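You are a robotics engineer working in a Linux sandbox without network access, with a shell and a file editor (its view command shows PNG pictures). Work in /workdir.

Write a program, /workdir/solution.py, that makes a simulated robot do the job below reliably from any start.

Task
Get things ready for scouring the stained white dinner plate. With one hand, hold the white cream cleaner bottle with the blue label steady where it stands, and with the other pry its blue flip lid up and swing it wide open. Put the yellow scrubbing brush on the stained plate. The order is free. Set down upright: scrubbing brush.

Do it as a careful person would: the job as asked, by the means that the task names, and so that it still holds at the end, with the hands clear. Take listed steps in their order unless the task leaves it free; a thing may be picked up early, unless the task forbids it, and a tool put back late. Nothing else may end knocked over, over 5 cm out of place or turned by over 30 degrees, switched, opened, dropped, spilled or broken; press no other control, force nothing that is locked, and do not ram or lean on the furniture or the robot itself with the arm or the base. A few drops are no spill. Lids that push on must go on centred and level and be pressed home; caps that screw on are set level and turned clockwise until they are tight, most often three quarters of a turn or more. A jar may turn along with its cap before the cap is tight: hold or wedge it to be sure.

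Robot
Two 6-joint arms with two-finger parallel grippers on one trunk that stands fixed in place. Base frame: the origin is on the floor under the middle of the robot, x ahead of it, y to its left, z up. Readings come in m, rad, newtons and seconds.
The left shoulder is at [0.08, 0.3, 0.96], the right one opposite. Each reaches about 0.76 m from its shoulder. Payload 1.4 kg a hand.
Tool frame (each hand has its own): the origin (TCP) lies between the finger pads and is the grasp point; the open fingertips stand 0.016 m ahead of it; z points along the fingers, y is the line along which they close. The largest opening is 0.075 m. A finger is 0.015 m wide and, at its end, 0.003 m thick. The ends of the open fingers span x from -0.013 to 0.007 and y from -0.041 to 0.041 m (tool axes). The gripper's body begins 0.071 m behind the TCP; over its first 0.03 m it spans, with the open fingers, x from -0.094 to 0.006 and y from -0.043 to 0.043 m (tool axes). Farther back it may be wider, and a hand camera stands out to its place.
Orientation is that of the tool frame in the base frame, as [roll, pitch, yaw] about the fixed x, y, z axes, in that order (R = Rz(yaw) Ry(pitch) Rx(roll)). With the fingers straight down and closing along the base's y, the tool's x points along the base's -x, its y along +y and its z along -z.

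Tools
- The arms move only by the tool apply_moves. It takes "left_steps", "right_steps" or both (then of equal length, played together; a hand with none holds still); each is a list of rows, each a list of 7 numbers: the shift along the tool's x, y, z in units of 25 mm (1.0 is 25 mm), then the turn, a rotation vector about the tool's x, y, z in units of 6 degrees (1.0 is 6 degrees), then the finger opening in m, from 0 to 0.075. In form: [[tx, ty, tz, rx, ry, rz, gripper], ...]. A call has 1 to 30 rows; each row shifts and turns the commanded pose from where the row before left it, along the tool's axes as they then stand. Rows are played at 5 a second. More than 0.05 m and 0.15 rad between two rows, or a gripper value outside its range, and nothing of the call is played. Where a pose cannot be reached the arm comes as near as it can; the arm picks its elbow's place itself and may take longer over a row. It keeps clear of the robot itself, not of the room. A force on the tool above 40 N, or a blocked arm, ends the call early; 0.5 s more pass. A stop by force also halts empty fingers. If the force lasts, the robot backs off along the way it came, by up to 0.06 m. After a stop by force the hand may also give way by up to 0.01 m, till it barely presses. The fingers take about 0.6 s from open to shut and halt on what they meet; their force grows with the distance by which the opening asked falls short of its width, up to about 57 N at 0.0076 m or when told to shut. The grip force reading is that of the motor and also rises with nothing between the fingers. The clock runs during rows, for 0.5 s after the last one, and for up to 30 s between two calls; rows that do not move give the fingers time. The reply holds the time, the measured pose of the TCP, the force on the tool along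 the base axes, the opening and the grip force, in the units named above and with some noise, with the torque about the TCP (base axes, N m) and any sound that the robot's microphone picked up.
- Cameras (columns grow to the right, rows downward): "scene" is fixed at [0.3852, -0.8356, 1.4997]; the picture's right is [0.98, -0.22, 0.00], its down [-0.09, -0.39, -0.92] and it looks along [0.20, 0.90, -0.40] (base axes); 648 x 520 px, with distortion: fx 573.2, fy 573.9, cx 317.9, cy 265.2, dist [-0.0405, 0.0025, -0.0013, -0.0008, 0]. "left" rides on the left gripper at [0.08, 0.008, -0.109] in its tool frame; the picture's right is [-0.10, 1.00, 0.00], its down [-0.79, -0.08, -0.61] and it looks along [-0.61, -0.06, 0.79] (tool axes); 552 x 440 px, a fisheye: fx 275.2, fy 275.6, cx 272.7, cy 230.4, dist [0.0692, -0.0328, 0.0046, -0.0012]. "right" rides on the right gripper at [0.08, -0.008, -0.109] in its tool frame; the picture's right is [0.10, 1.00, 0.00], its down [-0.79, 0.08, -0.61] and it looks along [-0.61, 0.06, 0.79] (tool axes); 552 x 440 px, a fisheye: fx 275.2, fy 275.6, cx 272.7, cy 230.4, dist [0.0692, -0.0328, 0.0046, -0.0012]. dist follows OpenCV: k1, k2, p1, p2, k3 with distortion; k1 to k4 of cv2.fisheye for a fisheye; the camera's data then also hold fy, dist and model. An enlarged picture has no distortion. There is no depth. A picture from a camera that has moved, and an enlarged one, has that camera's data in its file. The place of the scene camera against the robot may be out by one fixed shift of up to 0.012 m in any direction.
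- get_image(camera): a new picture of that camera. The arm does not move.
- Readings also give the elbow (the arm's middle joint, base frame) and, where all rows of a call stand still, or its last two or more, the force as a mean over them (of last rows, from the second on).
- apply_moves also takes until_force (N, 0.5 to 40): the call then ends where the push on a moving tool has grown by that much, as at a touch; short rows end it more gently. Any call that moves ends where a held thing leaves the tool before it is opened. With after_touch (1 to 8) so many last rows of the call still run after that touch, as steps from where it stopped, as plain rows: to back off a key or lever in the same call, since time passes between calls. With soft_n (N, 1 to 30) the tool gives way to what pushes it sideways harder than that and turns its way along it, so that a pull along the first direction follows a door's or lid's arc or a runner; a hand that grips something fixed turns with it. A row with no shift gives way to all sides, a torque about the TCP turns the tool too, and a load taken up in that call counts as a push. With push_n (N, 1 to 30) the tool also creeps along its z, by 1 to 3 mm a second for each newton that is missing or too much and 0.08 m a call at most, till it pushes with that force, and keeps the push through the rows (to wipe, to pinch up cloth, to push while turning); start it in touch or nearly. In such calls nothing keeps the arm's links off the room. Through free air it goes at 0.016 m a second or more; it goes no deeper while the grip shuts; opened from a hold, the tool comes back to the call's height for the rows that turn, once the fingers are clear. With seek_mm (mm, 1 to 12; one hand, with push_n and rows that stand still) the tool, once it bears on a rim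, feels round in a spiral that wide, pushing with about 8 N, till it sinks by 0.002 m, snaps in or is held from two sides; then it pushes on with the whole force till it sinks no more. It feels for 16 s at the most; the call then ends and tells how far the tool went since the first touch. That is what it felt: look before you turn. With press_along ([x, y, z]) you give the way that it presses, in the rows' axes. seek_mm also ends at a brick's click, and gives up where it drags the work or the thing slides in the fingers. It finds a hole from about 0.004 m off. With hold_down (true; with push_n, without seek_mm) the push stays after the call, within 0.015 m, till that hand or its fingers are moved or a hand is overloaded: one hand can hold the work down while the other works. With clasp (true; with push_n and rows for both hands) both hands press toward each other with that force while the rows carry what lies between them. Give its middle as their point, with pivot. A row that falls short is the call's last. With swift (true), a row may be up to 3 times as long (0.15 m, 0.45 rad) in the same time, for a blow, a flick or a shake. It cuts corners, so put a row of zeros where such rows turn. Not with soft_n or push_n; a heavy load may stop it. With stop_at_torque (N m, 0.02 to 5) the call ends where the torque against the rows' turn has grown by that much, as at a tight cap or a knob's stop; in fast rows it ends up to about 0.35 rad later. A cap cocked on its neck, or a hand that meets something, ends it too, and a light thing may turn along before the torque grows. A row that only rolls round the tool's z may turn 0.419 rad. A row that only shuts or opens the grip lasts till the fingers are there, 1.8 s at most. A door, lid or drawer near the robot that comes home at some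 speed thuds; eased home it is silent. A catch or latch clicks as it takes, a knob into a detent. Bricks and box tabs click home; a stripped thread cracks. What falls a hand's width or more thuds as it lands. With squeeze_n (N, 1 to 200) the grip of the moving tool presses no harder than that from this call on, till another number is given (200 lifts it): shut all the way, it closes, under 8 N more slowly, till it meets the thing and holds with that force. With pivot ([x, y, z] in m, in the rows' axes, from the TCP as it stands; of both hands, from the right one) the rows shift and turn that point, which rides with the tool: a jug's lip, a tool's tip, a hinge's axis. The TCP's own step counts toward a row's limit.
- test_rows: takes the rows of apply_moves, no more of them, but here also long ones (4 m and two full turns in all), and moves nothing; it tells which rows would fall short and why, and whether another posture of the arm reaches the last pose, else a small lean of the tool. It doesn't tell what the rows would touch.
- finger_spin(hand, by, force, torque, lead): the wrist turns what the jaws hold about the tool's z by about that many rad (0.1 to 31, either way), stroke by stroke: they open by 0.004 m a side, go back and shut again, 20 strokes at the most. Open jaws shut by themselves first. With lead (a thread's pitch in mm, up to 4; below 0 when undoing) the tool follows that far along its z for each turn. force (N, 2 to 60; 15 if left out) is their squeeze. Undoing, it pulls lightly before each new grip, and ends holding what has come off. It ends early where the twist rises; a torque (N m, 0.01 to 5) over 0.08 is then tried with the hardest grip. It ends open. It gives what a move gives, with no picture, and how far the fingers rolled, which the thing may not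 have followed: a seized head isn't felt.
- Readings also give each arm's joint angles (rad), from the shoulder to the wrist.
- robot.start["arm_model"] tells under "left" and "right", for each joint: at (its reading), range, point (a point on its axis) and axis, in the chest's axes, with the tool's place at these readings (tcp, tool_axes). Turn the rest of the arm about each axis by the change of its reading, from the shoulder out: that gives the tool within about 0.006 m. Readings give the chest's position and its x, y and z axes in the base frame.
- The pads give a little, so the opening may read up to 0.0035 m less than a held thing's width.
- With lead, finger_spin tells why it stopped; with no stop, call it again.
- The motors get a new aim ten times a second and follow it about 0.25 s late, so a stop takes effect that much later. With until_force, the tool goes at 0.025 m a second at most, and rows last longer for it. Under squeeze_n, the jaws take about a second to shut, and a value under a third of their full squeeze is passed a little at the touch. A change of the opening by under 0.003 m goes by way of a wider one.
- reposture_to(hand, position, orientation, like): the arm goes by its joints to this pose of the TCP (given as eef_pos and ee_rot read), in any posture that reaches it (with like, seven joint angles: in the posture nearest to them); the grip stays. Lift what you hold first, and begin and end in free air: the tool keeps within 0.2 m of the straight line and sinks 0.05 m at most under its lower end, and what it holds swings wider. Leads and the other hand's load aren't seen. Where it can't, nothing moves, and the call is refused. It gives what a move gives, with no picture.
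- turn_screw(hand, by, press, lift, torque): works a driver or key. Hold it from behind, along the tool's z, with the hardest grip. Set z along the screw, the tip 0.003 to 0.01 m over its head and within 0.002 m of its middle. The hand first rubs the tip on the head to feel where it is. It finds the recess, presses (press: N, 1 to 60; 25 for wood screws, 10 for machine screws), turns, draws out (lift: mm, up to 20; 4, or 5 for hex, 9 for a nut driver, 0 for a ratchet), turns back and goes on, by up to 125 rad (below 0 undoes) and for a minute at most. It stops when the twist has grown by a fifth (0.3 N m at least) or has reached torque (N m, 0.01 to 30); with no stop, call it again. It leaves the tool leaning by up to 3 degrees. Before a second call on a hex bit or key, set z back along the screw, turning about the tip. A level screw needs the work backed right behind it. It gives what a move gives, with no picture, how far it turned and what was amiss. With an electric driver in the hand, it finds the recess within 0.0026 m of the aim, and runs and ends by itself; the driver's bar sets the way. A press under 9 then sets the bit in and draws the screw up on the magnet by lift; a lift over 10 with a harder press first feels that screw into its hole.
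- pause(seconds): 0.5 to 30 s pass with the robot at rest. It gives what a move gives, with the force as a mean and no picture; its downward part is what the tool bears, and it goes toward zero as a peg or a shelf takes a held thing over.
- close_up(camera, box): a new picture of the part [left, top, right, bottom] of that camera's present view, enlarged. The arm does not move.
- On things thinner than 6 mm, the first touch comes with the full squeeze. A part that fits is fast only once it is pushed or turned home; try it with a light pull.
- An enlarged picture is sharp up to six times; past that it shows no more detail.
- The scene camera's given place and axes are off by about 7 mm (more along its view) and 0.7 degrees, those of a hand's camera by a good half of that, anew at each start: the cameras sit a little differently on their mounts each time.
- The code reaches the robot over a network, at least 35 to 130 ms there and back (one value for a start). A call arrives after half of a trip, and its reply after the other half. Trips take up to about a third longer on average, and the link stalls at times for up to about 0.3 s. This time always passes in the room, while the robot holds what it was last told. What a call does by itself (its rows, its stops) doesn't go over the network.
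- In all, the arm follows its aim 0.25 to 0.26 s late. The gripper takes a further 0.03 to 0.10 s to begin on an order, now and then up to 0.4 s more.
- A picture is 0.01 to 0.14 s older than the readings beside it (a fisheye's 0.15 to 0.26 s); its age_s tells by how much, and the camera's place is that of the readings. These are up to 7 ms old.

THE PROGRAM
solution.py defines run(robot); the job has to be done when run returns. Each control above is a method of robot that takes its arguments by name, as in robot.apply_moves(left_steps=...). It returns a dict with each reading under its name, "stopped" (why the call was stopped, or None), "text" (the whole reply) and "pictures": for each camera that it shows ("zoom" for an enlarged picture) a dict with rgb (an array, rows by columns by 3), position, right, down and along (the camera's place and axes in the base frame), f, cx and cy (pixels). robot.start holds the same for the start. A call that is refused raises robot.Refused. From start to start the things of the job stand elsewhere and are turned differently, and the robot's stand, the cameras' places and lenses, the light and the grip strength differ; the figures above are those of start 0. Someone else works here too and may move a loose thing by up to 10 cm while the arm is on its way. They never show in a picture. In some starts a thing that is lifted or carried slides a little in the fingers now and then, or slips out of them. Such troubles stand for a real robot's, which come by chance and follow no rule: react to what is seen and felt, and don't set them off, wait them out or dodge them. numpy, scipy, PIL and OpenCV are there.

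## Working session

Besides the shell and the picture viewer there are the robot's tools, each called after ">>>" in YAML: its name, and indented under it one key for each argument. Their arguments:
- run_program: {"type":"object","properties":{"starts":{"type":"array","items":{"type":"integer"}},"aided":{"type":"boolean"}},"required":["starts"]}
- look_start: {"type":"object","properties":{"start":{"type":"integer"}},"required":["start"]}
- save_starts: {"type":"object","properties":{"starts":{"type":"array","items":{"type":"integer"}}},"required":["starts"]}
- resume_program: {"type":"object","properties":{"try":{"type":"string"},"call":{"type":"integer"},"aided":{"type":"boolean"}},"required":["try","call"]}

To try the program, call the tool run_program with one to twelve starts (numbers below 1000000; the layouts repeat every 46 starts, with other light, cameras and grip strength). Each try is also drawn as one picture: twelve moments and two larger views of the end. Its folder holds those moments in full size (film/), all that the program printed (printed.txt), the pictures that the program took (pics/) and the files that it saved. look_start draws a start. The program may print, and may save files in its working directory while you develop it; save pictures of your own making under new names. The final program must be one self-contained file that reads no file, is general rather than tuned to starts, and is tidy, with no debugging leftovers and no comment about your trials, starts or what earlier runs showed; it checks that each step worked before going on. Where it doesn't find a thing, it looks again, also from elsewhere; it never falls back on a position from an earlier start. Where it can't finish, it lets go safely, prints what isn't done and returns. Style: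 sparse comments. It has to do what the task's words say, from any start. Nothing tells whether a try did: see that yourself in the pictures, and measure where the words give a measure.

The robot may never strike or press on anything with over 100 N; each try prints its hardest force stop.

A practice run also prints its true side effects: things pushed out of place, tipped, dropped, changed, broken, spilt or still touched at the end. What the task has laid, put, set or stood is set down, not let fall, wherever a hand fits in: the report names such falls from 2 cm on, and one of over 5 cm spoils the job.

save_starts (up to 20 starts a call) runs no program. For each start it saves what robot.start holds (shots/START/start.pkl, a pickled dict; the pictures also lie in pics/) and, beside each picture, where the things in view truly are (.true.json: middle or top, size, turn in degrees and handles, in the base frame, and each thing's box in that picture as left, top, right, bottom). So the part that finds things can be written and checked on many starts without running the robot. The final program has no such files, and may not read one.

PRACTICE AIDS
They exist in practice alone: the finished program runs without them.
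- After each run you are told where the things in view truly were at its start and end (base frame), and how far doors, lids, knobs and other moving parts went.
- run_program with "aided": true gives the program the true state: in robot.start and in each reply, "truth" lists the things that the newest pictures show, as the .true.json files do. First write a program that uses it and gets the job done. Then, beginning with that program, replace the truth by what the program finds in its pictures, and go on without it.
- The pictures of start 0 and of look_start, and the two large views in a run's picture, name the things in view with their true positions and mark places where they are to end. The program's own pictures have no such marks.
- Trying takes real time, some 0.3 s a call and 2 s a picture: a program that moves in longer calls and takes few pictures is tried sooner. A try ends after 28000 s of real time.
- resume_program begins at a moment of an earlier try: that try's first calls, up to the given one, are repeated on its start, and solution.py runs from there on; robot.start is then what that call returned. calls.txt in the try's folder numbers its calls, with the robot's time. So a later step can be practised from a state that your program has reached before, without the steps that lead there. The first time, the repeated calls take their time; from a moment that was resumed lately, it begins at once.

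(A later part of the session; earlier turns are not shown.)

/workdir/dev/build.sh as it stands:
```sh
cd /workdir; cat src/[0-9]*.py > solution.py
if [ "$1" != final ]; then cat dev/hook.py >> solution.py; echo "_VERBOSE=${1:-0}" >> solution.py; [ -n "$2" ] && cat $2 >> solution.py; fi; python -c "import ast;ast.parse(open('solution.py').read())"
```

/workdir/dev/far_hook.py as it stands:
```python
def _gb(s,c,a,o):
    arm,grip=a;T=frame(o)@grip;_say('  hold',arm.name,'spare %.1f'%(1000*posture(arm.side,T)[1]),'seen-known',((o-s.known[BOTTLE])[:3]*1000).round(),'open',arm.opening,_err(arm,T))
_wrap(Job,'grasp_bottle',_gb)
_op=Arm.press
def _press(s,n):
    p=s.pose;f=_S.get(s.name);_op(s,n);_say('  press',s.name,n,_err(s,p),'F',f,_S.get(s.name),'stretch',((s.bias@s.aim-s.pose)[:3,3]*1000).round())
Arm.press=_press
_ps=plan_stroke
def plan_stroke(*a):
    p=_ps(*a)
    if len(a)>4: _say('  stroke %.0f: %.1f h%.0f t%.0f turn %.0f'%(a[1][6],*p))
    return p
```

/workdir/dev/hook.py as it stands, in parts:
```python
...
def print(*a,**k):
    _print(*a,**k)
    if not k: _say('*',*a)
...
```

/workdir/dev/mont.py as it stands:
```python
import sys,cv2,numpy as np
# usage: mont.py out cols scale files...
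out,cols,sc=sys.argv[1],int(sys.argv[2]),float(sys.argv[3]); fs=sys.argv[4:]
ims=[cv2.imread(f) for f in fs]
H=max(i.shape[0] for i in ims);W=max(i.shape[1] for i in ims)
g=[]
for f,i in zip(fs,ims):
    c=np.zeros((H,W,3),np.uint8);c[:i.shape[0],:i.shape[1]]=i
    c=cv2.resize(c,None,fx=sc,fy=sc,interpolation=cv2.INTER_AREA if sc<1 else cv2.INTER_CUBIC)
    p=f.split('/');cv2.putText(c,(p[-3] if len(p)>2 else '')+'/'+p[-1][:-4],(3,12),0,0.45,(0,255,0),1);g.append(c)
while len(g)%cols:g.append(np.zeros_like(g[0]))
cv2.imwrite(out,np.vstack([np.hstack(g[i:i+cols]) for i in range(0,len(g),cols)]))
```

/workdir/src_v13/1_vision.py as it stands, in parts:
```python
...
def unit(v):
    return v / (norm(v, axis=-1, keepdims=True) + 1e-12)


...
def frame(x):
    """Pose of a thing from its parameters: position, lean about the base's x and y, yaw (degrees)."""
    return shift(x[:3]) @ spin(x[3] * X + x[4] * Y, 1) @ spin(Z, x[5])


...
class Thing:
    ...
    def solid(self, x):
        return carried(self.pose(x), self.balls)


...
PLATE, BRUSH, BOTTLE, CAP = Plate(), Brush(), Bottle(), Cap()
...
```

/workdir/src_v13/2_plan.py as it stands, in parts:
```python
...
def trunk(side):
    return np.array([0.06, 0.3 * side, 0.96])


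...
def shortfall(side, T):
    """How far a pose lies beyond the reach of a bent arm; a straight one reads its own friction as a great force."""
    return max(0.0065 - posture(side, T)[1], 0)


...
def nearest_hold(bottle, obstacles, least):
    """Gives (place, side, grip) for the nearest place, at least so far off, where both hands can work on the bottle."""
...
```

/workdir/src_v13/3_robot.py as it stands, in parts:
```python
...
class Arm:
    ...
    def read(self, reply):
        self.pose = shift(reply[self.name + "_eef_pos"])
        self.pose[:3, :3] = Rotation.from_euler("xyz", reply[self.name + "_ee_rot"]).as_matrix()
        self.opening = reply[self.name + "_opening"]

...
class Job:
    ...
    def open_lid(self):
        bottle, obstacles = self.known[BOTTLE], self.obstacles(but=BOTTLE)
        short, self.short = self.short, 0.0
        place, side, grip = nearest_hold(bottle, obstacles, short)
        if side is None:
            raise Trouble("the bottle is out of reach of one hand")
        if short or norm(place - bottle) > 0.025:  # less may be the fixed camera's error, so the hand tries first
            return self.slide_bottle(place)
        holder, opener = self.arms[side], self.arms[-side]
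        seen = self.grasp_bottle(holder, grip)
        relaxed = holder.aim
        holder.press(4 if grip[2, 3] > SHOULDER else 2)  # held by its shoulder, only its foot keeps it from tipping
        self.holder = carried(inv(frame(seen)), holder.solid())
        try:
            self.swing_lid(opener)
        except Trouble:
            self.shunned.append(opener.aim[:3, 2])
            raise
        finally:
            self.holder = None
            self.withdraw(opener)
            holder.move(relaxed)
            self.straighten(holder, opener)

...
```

```bash
cd /workdir; for s in 1510 1513; do d=runs/095_start$s; awk '{printf "%s:%s ", $1,substr($4,1,1)}' $d/calls.txt | sed 's/[0-9]*:a/./g' | tr -d ' ' ; echo; echo; done; python dev/mont.py dev/m.png 4 0.5 runs/095_start1510/film/*.png
```

```text
..3:g4:c.6:c.8:c...12:g13:c.15:c.17:c.19:g20:c21:g22:c23:g24:c..27:c.29:c30:c..33:c....38:c..................57:c..................76:g77:c78:g79:c80:g81:c..84:c.86:c87:c......94:c..97:c....................118:c119:c................136:g137:c138:g139:c140:g141:c..144:c.146:c147:c......154:c..157:c.............171:g172:c173:g174:c175:g176:c..179:c.181:c182:c......189:c....194:c..............209:c....214:c......221:c..224:c..227:c......234:c...238:c....243:c....248:c...252:c....257:c......264:c...268:c......275:c......282:c...286:c......293:c..296:c...300:c....305:c...309:g310:c311:g312:c313:c314:g315:c

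..3:g4:c.6:c.8:c...12:g13:c.15:c.17:c.19:g20:c21:c22:c23:g24:c25:g26:c27:g28:g29:c..32:c.34:c35:c..38:c......45:c....................66:c.............80:g81:c82:c83:c84:c85:g86:c87:g88:c89:g90:c91:g92:c..95:c.97:c98:c....103:c..106:c....................127:c128:c..............143:g144:c145:c146:c147:c148:g149:c150:c151:c152:c153:g154:c155:g156:c157:g158:c159:g160:c..163:c.165:c166:c....171:c..174:c.................192:g193:c194:c195:c196:c197:g198:c199:c200:c201:c202:g203:c204:g205:c206:g207:c208:c209:g210:c..213:c.215:c216:c..219:c..222:c............235:c......242:c......249:c......256:c..259:c..262:c...266:c..269:c......276:c..279:c...283:c....288:c....293:c...297:c......304:c......311:c...315:c..318:c..321:c...325:c....330:c...334:g335:c336:c337:c338:c339:g340:c341:c342:c343:c344:g345:c346:g347:c348:c349:g350:c351:c352:g353:c
```

View /workdir/dev/m.png

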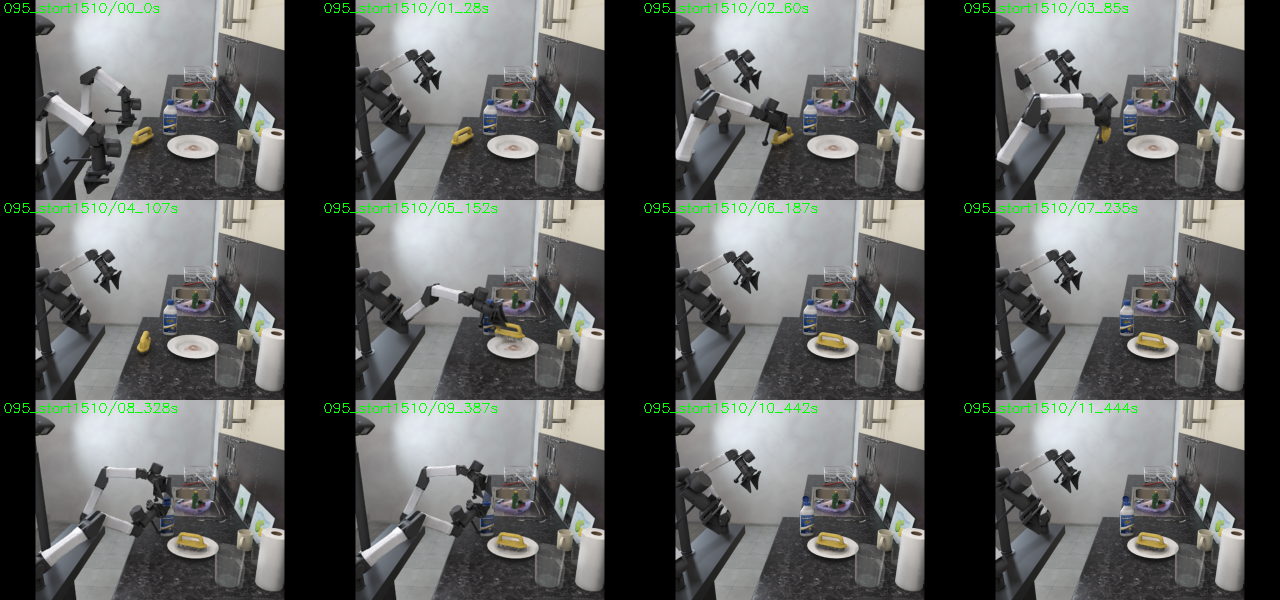

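View /workdir/runs/095_start1513/film.png

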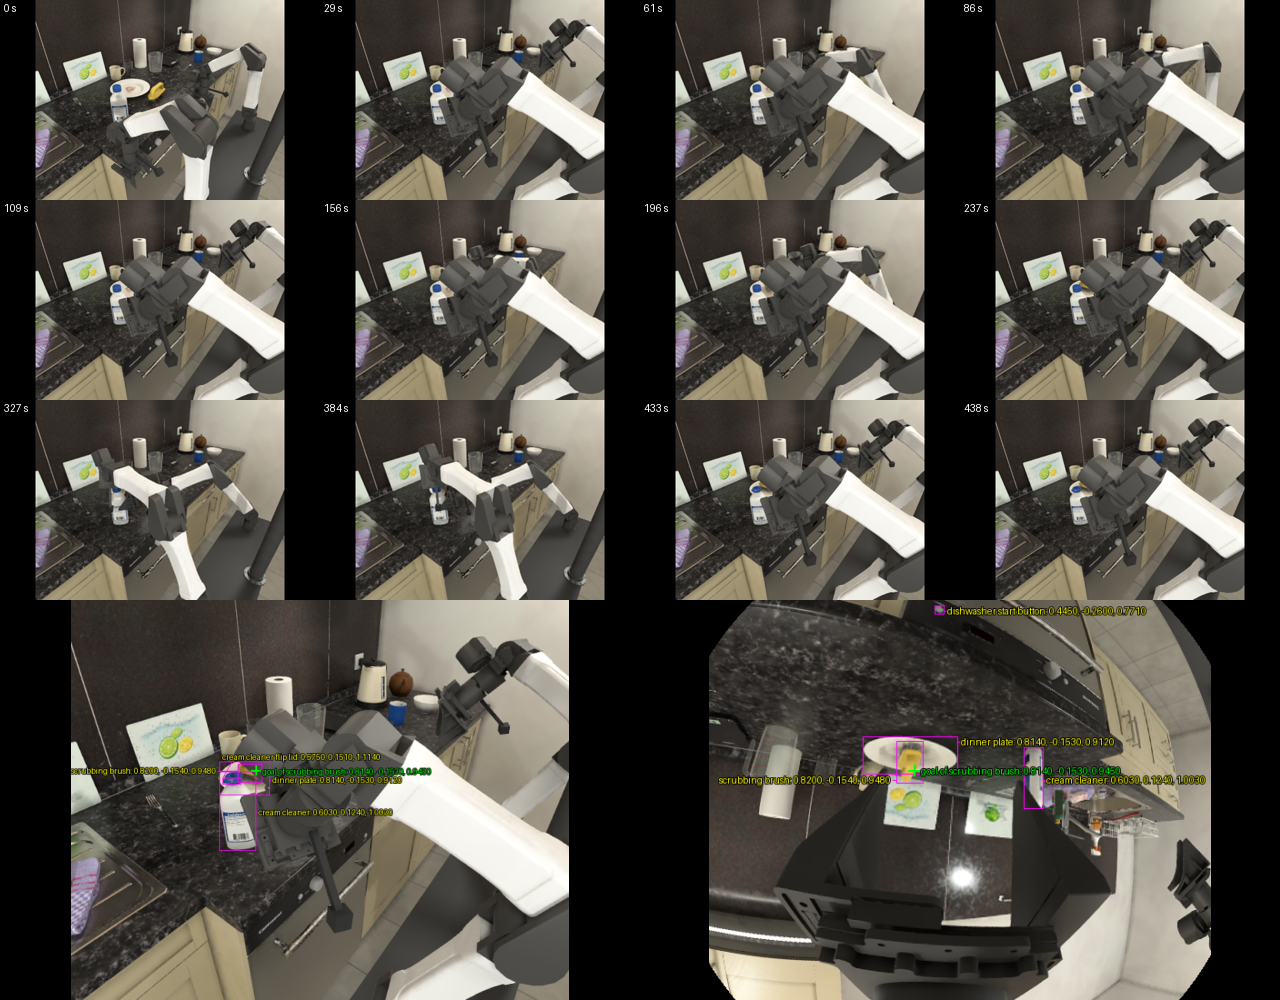

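```bash
cd /workdir; cat > dev/t99.py <<'E'
import json,sys,numpy as np
ns={};exec(''.join(open('src/%s'%f).read() for f in ('1_vision.py','2_plan.py','3_robot.py')),ns);globals().update(ns)
for s,b,p in((38,(.627,.216,0),(.752,.024)),(27,(.632,.268,-62),(.803,-.082)),(25,(.621,.212,84),(.82,-.159)),(12,(.609,.203,84),(.82,-.2)),(35,(.616,-.005,-10),(.77,-.29)),(42,(.64,-.118,-47),(.62,-.61))):
    plate=np.array([*p,.9,0,0,0]);obs=np.vstack([PLATE.solid(plate),BRUSH.solid(np.r_[plate,0])]);out=[]
    for e in(0,.015,.035):
        x=np.array([b[0],b[1],1.105,0,0,b[2],0]);far=max((1,-1),key=lambda sd:norm(x[:3]-trunk(sd)))
        x[:2]-=e*unit((trunk(far)-x[:3])[:2])
        place,side,grip=nearest_hold(x,obs,0)
        true=np.array([b[0],b[1],1.105,0,0,b[2],0])
        out.append('e%.0f: d%.0f side %d z%.0f true shortfall %.0f'%(e*1000,norm(place-x)*1000,side,grip[2,3]*1000,1000*shortfall(side,frame(true)@grip)))
    print(s,' | '.join(out),flush=True)
E
timeout 250 python dev/t99.py; grep -l "too far" runs/*/printed.txt | tr '\n' ' '
```

```text
38 e0: d0 side -1 z-34 true shortfall 0 | e15: d20 side -1 z-34 true shortfall 0 | e35: d40 side -1 z-34 true shortfall 0
27 e0: d50 side -1 z-34 true shortfall 42 | e15: d60 side -1 z-34 true shortfall 36 | e35: d80 side -1 z-34 true shortfall 36
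25 e0: d0 side -1 z-109 true shortfall 1 | e15: d20 side -1 z-89 true shortfall 5 | e35: d40 side -1 z-89 true shortfall 5
12 e0: d0 side -1 z-89 true shortfall 2 | e15: d0 side -1 z-109 true shortfall 0 | e35: d20 side -1 z-109 true shortfall 0
35 e0: d0 side -1 z-110 true shortfall 0 | e15: d0 side -1 z-110 true shortfall 0 | e35: d0 side 1 z-110 true shortfall 0
42 e0: d0 side 1 z-89 true shortfall 0 | e15: d0 side 1 z-89 true shortfall 0 | e35: d0 side 1 z-89 true shortfall 0
runs/065_start901/printed.txt runs/066_start1039/printed.txt runs/066_start1085/printed.txt runs/066_start901/printed.txt runs/069_start1085/printed.txt runs/069_start1223/printed.txt runs/069_start1269/printed.txt runs/070_start1085/printed.txt runs/070_start1315/printed.txt runs/071_start1315/printed.txt runs/077_start1315/printed.txt runs/078_start1269/printed.txt runs/078_start1315/printed.txt runs/083_start1453/printed.txt runs/086_start1085/printed.txt runs/086_start1315/printed.txt runs/086_start901/printed.txt runs/094_start1499/printed.txt 
```

```bash
cd /workdir; python - <<'E'
import sys;sys.path.insert(0,'dev');from ed import *
sub(R,"if short or norm(place - bottle) > 0.025:","if short or norm(place - bottle) > 0.045:")
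E
bash dev/build.sh 0 dev/far_hook.py
```

```text
(no output)
```

>>> run_program:
  starts: [1510,1464,1497,1499,1496,1453]
  aided: true

```text
start 1510: the program ran to its end; ended at 605 s after 428 calls; force stops 0; side effects: none; picture: runs/096_start1510/film.png
truly, at the start (base frame, m): cream cleaner middle [0.627, 0.216, 1.003], turned 0.0 degrees; cream cleaner flip lid middle [0.627, 0.216, 1.11], turned to -0.0 degrees (shut 0.0, open 150.0); scrubbing brush middle [0.476, 0.078, 0.942], turned -124.0 degrees; dinner plate middle [0.752, 0.024, 0.912], turned 169.0 degrees; dishwasher power button middle [0.445, 0.28, 0.771], slid to -0.0 (shut 0.0, open 0.002); dishwasher program dial middle [0.436, 0.22, 0.777], turned to 0.0 degrees (shut 0.0, open 240.0); dishwasher start button middle [0.445, -0.06, 0.771], slid to -0.0 (shut 0.0, open 0.002); middle cupboard drawer middle [0.656, -0.386, 0.771], slid to 0.0 (shut 0.0, open 0.473)
truly, at the end (base frame, m): cream cleaner middle [0.628, 0.217, 1.003], turned 16.0 degrees; cream cleaner flip lid middle [0.618, 0.254, 1.116], turned to 141.4 degrees (shut 0.0, open 150.0); scrubbing brush middle [0.749, 0.024, 0.948], turned -18.0 degrees; dinner plate middle [0.752, 0.024, 0.912], turned 169.0 degrees; dishwasher program dial middle [0.436, 0.22, 0.777], turned to 0.0 degrees (shut 0.0, open 240.0)
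truly, parts that move: cream cleaner flip lid turns from 0 (shut) to 150 (open) degrees: -0 at the start, -0 to 141.4 on the way, 141.4 at the end; dishwasher power button slides from 0 (shut) to 2 (open) mm: -0 at the start, -0 to -0 on the way, -0 at the end; dishwasher program dial turns from 0 (shut) to 240 (open) degrees: 0 at the start, 0 to 0 on the way, 0 at the end; dishwasher start button slides from 0 (shut) to 2 (open) mm: -0 at the start, -0 to -0 on the way, -0 at the end; middle cupboard drawer slides from 0 (shut) to 473 (open) mm: 0 at the start, 0 to 0 on the way, 0 at the end
the right hand was stopped: stopped in row 1 (right hand): the held thing left the tool; the commanded pose is now the measured one
the right hand was stopped: stopped in row 1 (right hand): the held thing left the tool; the commanded pose is now the measured one
the brush has been moved
the left hand was stopped: stopped in row 3 (left hand): the held thing left the tool; the commanded pose is now the measured one

start 1464: the program ran to its end; ended at 387 s after 263 calls; force stops 0; side effects: none; picture: runs/096_start1464/film.png
truly, at the start (base frame, m): cream cleaner middle [0.627, 0.216, 1.003], turned 0.0 degrees; cream cleaner flip lid middle [0.627, 0.216, 1.11], turned to -0.0 degrees (shut 0.0, open 150.0); scrubbing brush middle [0.476, 0.078, 0.942], turned -124.0 degrees; dinner plate middle [0.752, 0.024, 0.912], turned 169.0 degrees; dishwasher power button middle [0.445, 0.28, 0.771], slid to -0.0 (shut 0.0, open 0.002); dishwasher program dial middle [0.436, 0.22, 0.777], turned to 0.0 degrees (shut 0.0, open 240.0); dishwasher start button middle [0.445, -0.06, 0.771], slid to -0.0 (shut 0.0, open 0.002); middle cupboard drawer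 middle [0.656, -0.386, 0.771], slid to 0.0 (shut 0.0, open 0.473)
truly, at the end (base frame, m): cream cleaner middle [0.628, 0.216, 1.003], turned 10.0 degrees; cream cleaner flip lid middle [0.621, 0.255, 1.114], turned to 149.0 degrees (shut 0.0, open 150.0); scrubbing brush middle [0.748, 0.021, 0.948], turned -22.0 degrees; dinner plate middle [0.752, 0.024, 0.912], turned 169.0 degrees; dishwasher program dial middle [0.436, 0.22, 0.777], turned to 0.0 degrees (shut 0.0, open 240.0)
truly, parts that move: cream cleaner flip lid turns from 0 (shut) to 150 (open) degrees: -0 at the start, -0 to 149 on the way, 149 at the end; dishwasher power button slides from 0 (shut) to 2 (open) mm: -0 at the start, -0 to -0 on the way, -0 at the end; dishwasher program dial turns from 0 (shut) to 240 (open) degrees: 0 at the start, 0 to 0 on the way, 0 at the end; dishwasher start button slides from 0 (shut) to 2 (open) mm: -0 at the start, -0 to -0 on the way, -0 at the end; middle cupboard drawer slides from 0 (shut) to 473 (open) mm: 0 at the start, 0 to 0 on the way, 0 at the end; pull nozzle slides from 0 (shut) to 4 (open) mm: -0 at the start, -0 to -0 on the way, -0 at the end

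start 1497: the program ran to its end; ended at 391 s after 273 calls; force stops 0; side effects: none; picture: runs/096_start1497/film.png
truly, at the start (base frame, m): cream cleaner middle [0.621, 0.212, 1.003], turned 84.0 degrees; cream cleaner flip lid middle [0.621, 0.212, 1.11], turned to -0.0 degrees (shut 0.0, open 150.0); scrubbing brush middle [0.623, -0.103, 0.942], turned 89.0 degrees; dinner plate middle [0.82, -0.159, 0.912], turned -90.0 degrees; dishwasher start button middle [0.445, -0.26, 0.771], slid to -0.0 (shut 0.0, open 0.002); dishwasher power button middle [0.445, 0.08, 0.771], slid to -0.0 (shut 0.0, open 0.002); dishwasher program dial middle [0.436, 0.02, 0.777], turned to 0.0 degrees (shut 0.0, open 240.0)
truly, at the end (base frame, m): cream cleaner middle [0.621, 0.215, 1.003], turned 72.0 degrees; cream cleaner flip lid middle [0.583, 0.227, 1.114], turned to 150.0 degrees (shut 0.0, open 150.0); scrubbing brush middle [0.82, -0.165, 0.948], turned 22.0 degrees; dinner plate middle [0.82, -0.159, 0.912], turned -90.0 degrees; dishwasher start button middle [0.445, -0.26, 0.771], slid to -0.0 (shut 0.0, open 0.002)
truly, parts that move: cream cleaner flip lid turns from 0 (shut) to 150 (open) degrees: -0 at the start, -0 to 150 on the way, 150 at the end; dishwasher start button slides from 0 (shut) to 2 (open) mm: -0 at the start, -0 to -0 on the way, -0 at the end; dishwasher power button slides from 0 (shut) to 2 (open) mm: -0 at the start, -0 to -0 on the way, -0 at the end; dishwasher program dial turns from 0 (shut) to 240 (open) degrees: 0 at the start, 0 to 0 on the way, 0 at the end; pull nozzle slides from 0 (shut) to 4 (open) mm: -0 at the start, -0 to -0 on the way, -0 at the end; plug ring turns from 0 (shut)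 to 100 (open) degrees: -0 at the start, -0 to -0 on the way, -0 at the end

start 1499: the program ran to its end; ended at 565 s after 402 calls; force stops 0; side effects: none; picture: runs/096_start1499/film.png
truly, at the start (base frame, m): cream cleaner middle [0.632, 0.268, 1.003], turned -62.0 degrees; cream cleaner flip lid middle [0.632, 0.268, 1.11], turned to -0.0 degrees (shut 0.0, open 150.0); scrubbing brush middle [0.573, -0.041, 0.942], turned -93.0 degrees; dinner plate middle [0.803, -0.082, 0.912], turned 86.0 degrees; dishwasher power button middle [0.445, 0.23, 0.771], slid to -0.0 (shut 0.0, open 0.002); dishwasher program dial middle [0.436, 0.17, 0.777], turned to 0.0 degrees (shut 0.0, open 240.0); dishwasher start button middle [0.445, -0.11, 0.771], slid to -0.0 (shut 0.0, open 0.002); middle cupboard drawer middle [0.656, -0.436, 0.771], slid to 0.0 (shut 0.0, open 0.473)
truly, at the end (base frame, m): cream cleaner middle [0.626, 0.26, 1.003], turned -63.0 degrees; cream cleaner flip lid middle [0.661, 0.278, 1.115], turned to 144.9 degrees (shut 0.0, open 150.0); scrubbing brush middle [0.802, -0.082, 0.948], turned -162.0 degrees; dinner plate middle [0.802, -0.082, 0.912], turned 86.0 degrees; dishwasher power button middle [0.445, 0.23, 0.771], slid to -0.0 (shut 0.0, open 0.002); dishwasher program dial middle [0.436, 0.17, 0.777], turned to 0.0 degrees (shut 0.0, open 240.0)
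truly, parts that move: cream cleaner flip lid turns from 0 (shut) to 150 (open) degrees: -0 at the start, -0 to 144.9 on the way, 144.9 at the end; dishwasher power button slides from 0 (shut) to 2 (open) mm: -0 at the start, -0 to -0 on the way, -0 at the end; dishwasher program dial turns from 0 (shut) to 240 (open) degrees: 0 at the start, 0 to 0 on the way, 0 at the end; dishwasher start button slides from 0 (shut) to 2 (open) mm: -0 at the start, -0 to -0 on the way, -0 at the end; middle cupboard drawer slides from 0 (shut) to 473 (open) mm: 0 at the start, 0 to 0 on the way, 0 at the end; pull nozzle slides from 0 (shut) to 4 (open) mm: -0 at the start, -0 to -0 on the way, -0 at the end
the bottle is too far for the right hand

start 1496: the program ran to its end; ended at 347 s after 262 calls; force stops 0; side effects: none; picture: runs/096_start1496/film.png
truly, at the start (base frame, m): cream cleaner middle [0.516, 0.172, 1.003], turned 76.0 degrees; cream cleaner flip lid middle [0.516, 0.172, 1.11], turned to -0.0 degrees (shut 0.0, open 150.0); scrubbing brush middle [0.579, -0.039, 0.942], turned 41.0 degrees; dinner plate middle [0.82, -0.16, 0.912], turned -90.0 degrees; dishwasher start button middle [0.445, -0.26, 0.771], slid to -0.0 (shut 0.0, open 0.002); dishwasher power button middle [0.445, 0.08, 0.771], slid to -0.0 (shut 0.0, open 0.002); dishwasher program dial middle [0.436, 0.02, 0.777], turned to 0.0 degrees (shut 0.0, open 240.0)
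truly, at the end (base frame, m): cream cleaner middle [0.516, 0.172, 1.003], turned 76.0 degrees; cream cleaner flip lid middle [0.478, 0.182, 1.114], turned to 150.0 degrees (shut 0.0, open 150.0); scrubbing brush middle [0.821, -0.161, 0.948], turned 10.0 degrees; dinner plate middle [0.82, -0.16, 0.912], turned -90.0 degrees; dishwasher start button middle [0.445, -0.26, 0.771], slid to -0.0 (shut 0.0, open 0.002)
truly, parts that move: cream cleaner flip lid turns from 0 (shut) to 150 (open) degrees: -0 at the start, -0 to 150 on the way, 150 at the end; dishwasher start button slides from 0 (shut) to 2 (open) mm: -0 at the start, -0 to -0 on the way, -0 at the end; dishwasher power button slides from 0 (shut) to 2 (open) mm: -0 at the start, -0 to -0 on the way, -0 at the end; dishwasher program dial turns from 0 (shut) to 240 (open) degrees: 0 at the start, 0 to 0 on the way, 0 at the end; pull nozzle slides from 0 (shut) to 4 (open) mm: -0 at the start, -0 to -0 on the way, -0 at the end
the brush has been moved

start 1453: the program ran to its end; ended at 507 s after 330 calls; force stops 0; side effects: none; picture: runs/096_start1453/film.png
truly, at the start (base frame, m): cream cleaner middle [0.632, 0.268, 1.003], turned -62.0 degrees; cream cleaner flip lid middle [0.632, 0.268, 1.11], turned to -0.0 degrees (shut 0.0, open 150.0); scrubbing brush middle [0.573, -0.041, 0.942], turned -93.0 degrees; dinner plate middle [0.803, -0.082, 0.912], turned 86.0 degrees; dishwasher power button middle [0.445, 0.23, 0.771], slid to -0.0 (shut 0.0, open 0.002); dishwasher program dial middle [0.436, 0.17, 0.777], turned to 0.0 degrees (shut 0.0, open 240.0); dishwasher start button middle [0.445, -0.11, 0.771], slid to -0.0 (shut 0.0, open 0.002); middle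 cupboard drawer middle [0.656, -0.436, 0.771], slid to 0.0 (shut 0.0, open 0.473)
truly, at the end (base frame, m): cream cleaner middle [0.624, 0.256, 1.003], turned -62.0 degrees; cream cleaner flip lid middle [0.658, 0.274, 1.116], turned to 142.2 degrees (shut 0.0, open 150.0); scrubbing brush middle [0.798, -0.086, 0.948], turned -164.0 degrees; dinner plate middle [0.802, -0.082, 0.912], turned 86.0 degrees; dishwasher program dial middle [0.436, 0.17, 0.777], turned to 0.0 degrees (shut 0.0, open 240.0)
truly, parts that move: cream cleaner flip lid turns from 0 (shut) to 150 (open) degrees: -0 at the start, -0 to 142.2 on the way, 142.2 at the end; dishwasher power button slides from 0 (shut) to 2 (open) mm: -0 at the start, -0 to -0 on the way, -0 at the end; dishwasher program dial turns from 0 (shut) to 240 (open) degrees: 0 at the start, 0 to 0 on the way, 0 at the end; dishwasher start button slides from 0 (shut) to 2 (open) mm: -0 at the start, -0 to -0 on the way, -0 at the end; middle cupboard drawer slides from 0 (shut) to 473 (open) mm: 0 at the start, 0 to 0 on the way, 0 at the end; pull nozzle slides from 0 (shut) to 4 (open) mm: -0 at the start, -0 to -0 on the way, -0 at the end
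the bottle is too far for the right hand
```

```bash
cd /workdir; for d in runs/096_start*; do echo $d; grep -E "plan hold|hold |slide|^\*" $d/dbg.txt | cut -c1-170; done
```

```text
runs/096_start1453
  slide [ 8.9 -0.1 -6.1] [ 0.   0.1 -0.1]
plan hold 30.0
plan hold 30.0
plan hold 30.0
plan hold 30.0
plan hold 18.2 -1 h108 t-26 r0 z-34
* the bottle is too far for the right hand
plan hold 14.3 -1 h120 t-26 r0 z-34
  hold left spare 52.0 seen-known [1. 1. 6.] open 0.0451 [ 0.6 -0.4 -0.4] [-0.   0.2 -0.1]
  slide [-0.4  3.2 -0.2] [-1.1  0.4  0.9]
plan hold 14.6 -1 h120 t-26 r0 z-34
  hold right spare 5.9 seen-known [16.  7. -1.] open 0.0535 [-0.1 -0.5 -0.5] [ 0.4 -0.2 -0.1]
  hold left spare 93.4 seen-known [-1. -3.  5.] open 0.0451 [ 0.9 -0.5 -0. ] [ 0.   0.2 -0.3]
  slide [-1.2 -4.7  1.9] [ 1.7 -0.6 -1.1]
runs/096_start1464
plan hold 11.8 -1 h48 t-26 r0 z-34
  hold right spare 6.8 seen-known [11.  0.  7.] open 0.0421 [-5.1 -0.1  2. ] [-0.  -1.1  0.3]
runs/096_start1496
* the brush has been moved
  slide [ 8.5 -1.3  4.6] [-0.2  0.9 -0. ]
plan hold 2.7 -1 h0 t4 r0 z-89
  hold right spare 81.1 seen-known [ 22. -10.  14.] open 0.0451 [ 0.3 -0.9 -0.6] [ 0.  -0.1 -0.3]
runs/096_start1497
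  slide [6.8 0.7 0.6] [-0.8  0.4  0.2]
plan hold 13.2 -1 h-21 t4 r0 z-89
  hold right spare 1.2 seen-known [ 4. -1. 21.] open 0.0451 [ 3.5 -0.7 -5.4] [0.1 0.7 0.1]
runs/096_start1499
  slide [ 7.8 -1.1 -8.8] [-0.2  0.3  0. ]
plan hold 30.0
plan hold 30.0
plan hold 30.0
plan hold 19.9 -1 h108 t-26 r0 z-34
* the bottle is too far for the right hand
plan hold 13.5 -1 h132 t-26 r0 z-34
  hold left spare 53.5 seen-known [10. -2.  6.] open 0.0452 [-1.3  1.2 -0.7] [-0.3 -0.   0.6]
  slide [ 0.1  3.5 -0.7] [-1.3  0.7  1. ]
plan hold 14.2 -1 h120 t-26 r0 z-34
  hold right spare 4.6 seen-known [32.  3. -1.] open 0.05 [-1.2  0.8 -1.3] [-0.4 -0.3 -0.4]
  hold left spare 85.9 seen-known [11. -1.  6.] open 0.0452 [1.1 1.  0.3] [-0.1  0.2  0.2]
  slide [-1.5 -5.   1.9] [ 1.8 -0.8 -1.2]
  slide [ 3.4  0.9 -9.4] [0.1 0.1 0.8]
runs/096_start1510
* the right hand was stopped: stopped in row 1 (right hand): the held thing left the tool; the commanded pose is now the measured one
* the right hand was stopped: stopped in row 1 (right hand): the held thing left the tool; the commanded pose is now the measured one
* the brush has been moved
* the left hand was stopped: stopped in row 3 (left hand): the held thing left the tool; the commanded pose is now the measured one
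plan hold 30.0
plan hold 30.0
plan hold 23.2 -1 h48 t-26 r0 z-34
plan hold 11.6 -1 h48 t-26 r0 z-34
  hold right spare 8.6 seen-known [ -8. -24.   6.] open 0.0432 [-2.9 -0.5  0.4] [ 0.4 -0.8 -0. ]
```

```bash
cd /workdir; bash dev/build.sh final; cp solution.py dev/final_v14.py; cp -r src src_v14; awk 'length>120' solution.py; diff dev/final_v13.py solution.py; grep -n -i -E "truth|pickle|open\(|imwrite|debug|trial|start [0-9]|layout|sleep" solution.py; python - <<'E'
import ast,re
src=open('solution.py').read();t=ast.parse(src)
names=[n.name for n in ast.walk(t) if isinstance(n,(ast.FunctionDef,ast.ClassDef))]+[n.id for n in ast.walk(t) if isinstance(n,ast.Name) and isinstance(n.ctx,ast.Store) and n.id.isupper()]
print('used once only:',[n for n in set(names) if len(re.findall(r'\b%s\b'%n,src))<2])
print('triple blanks:',len(re.findall(r'\n\n\n\n',src)),'trailing spaces:',len(re.findall(r' +\n',src)))
E
rm -rf __pycache__
```

```text
1173c1173
<         if short or norm(place - bottle) > 0.025:  # less may be the fixed camera's error, so the hand tries first
---
>         if short or norm(place - bottle) > 0.045:  # less may be the fixed camera's error, so the hand tries first
1137:    def lid_open(self):
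1290:    if not job.lid_open():
used once only: []
triple blanks: 0 trailing spaces: 0
```

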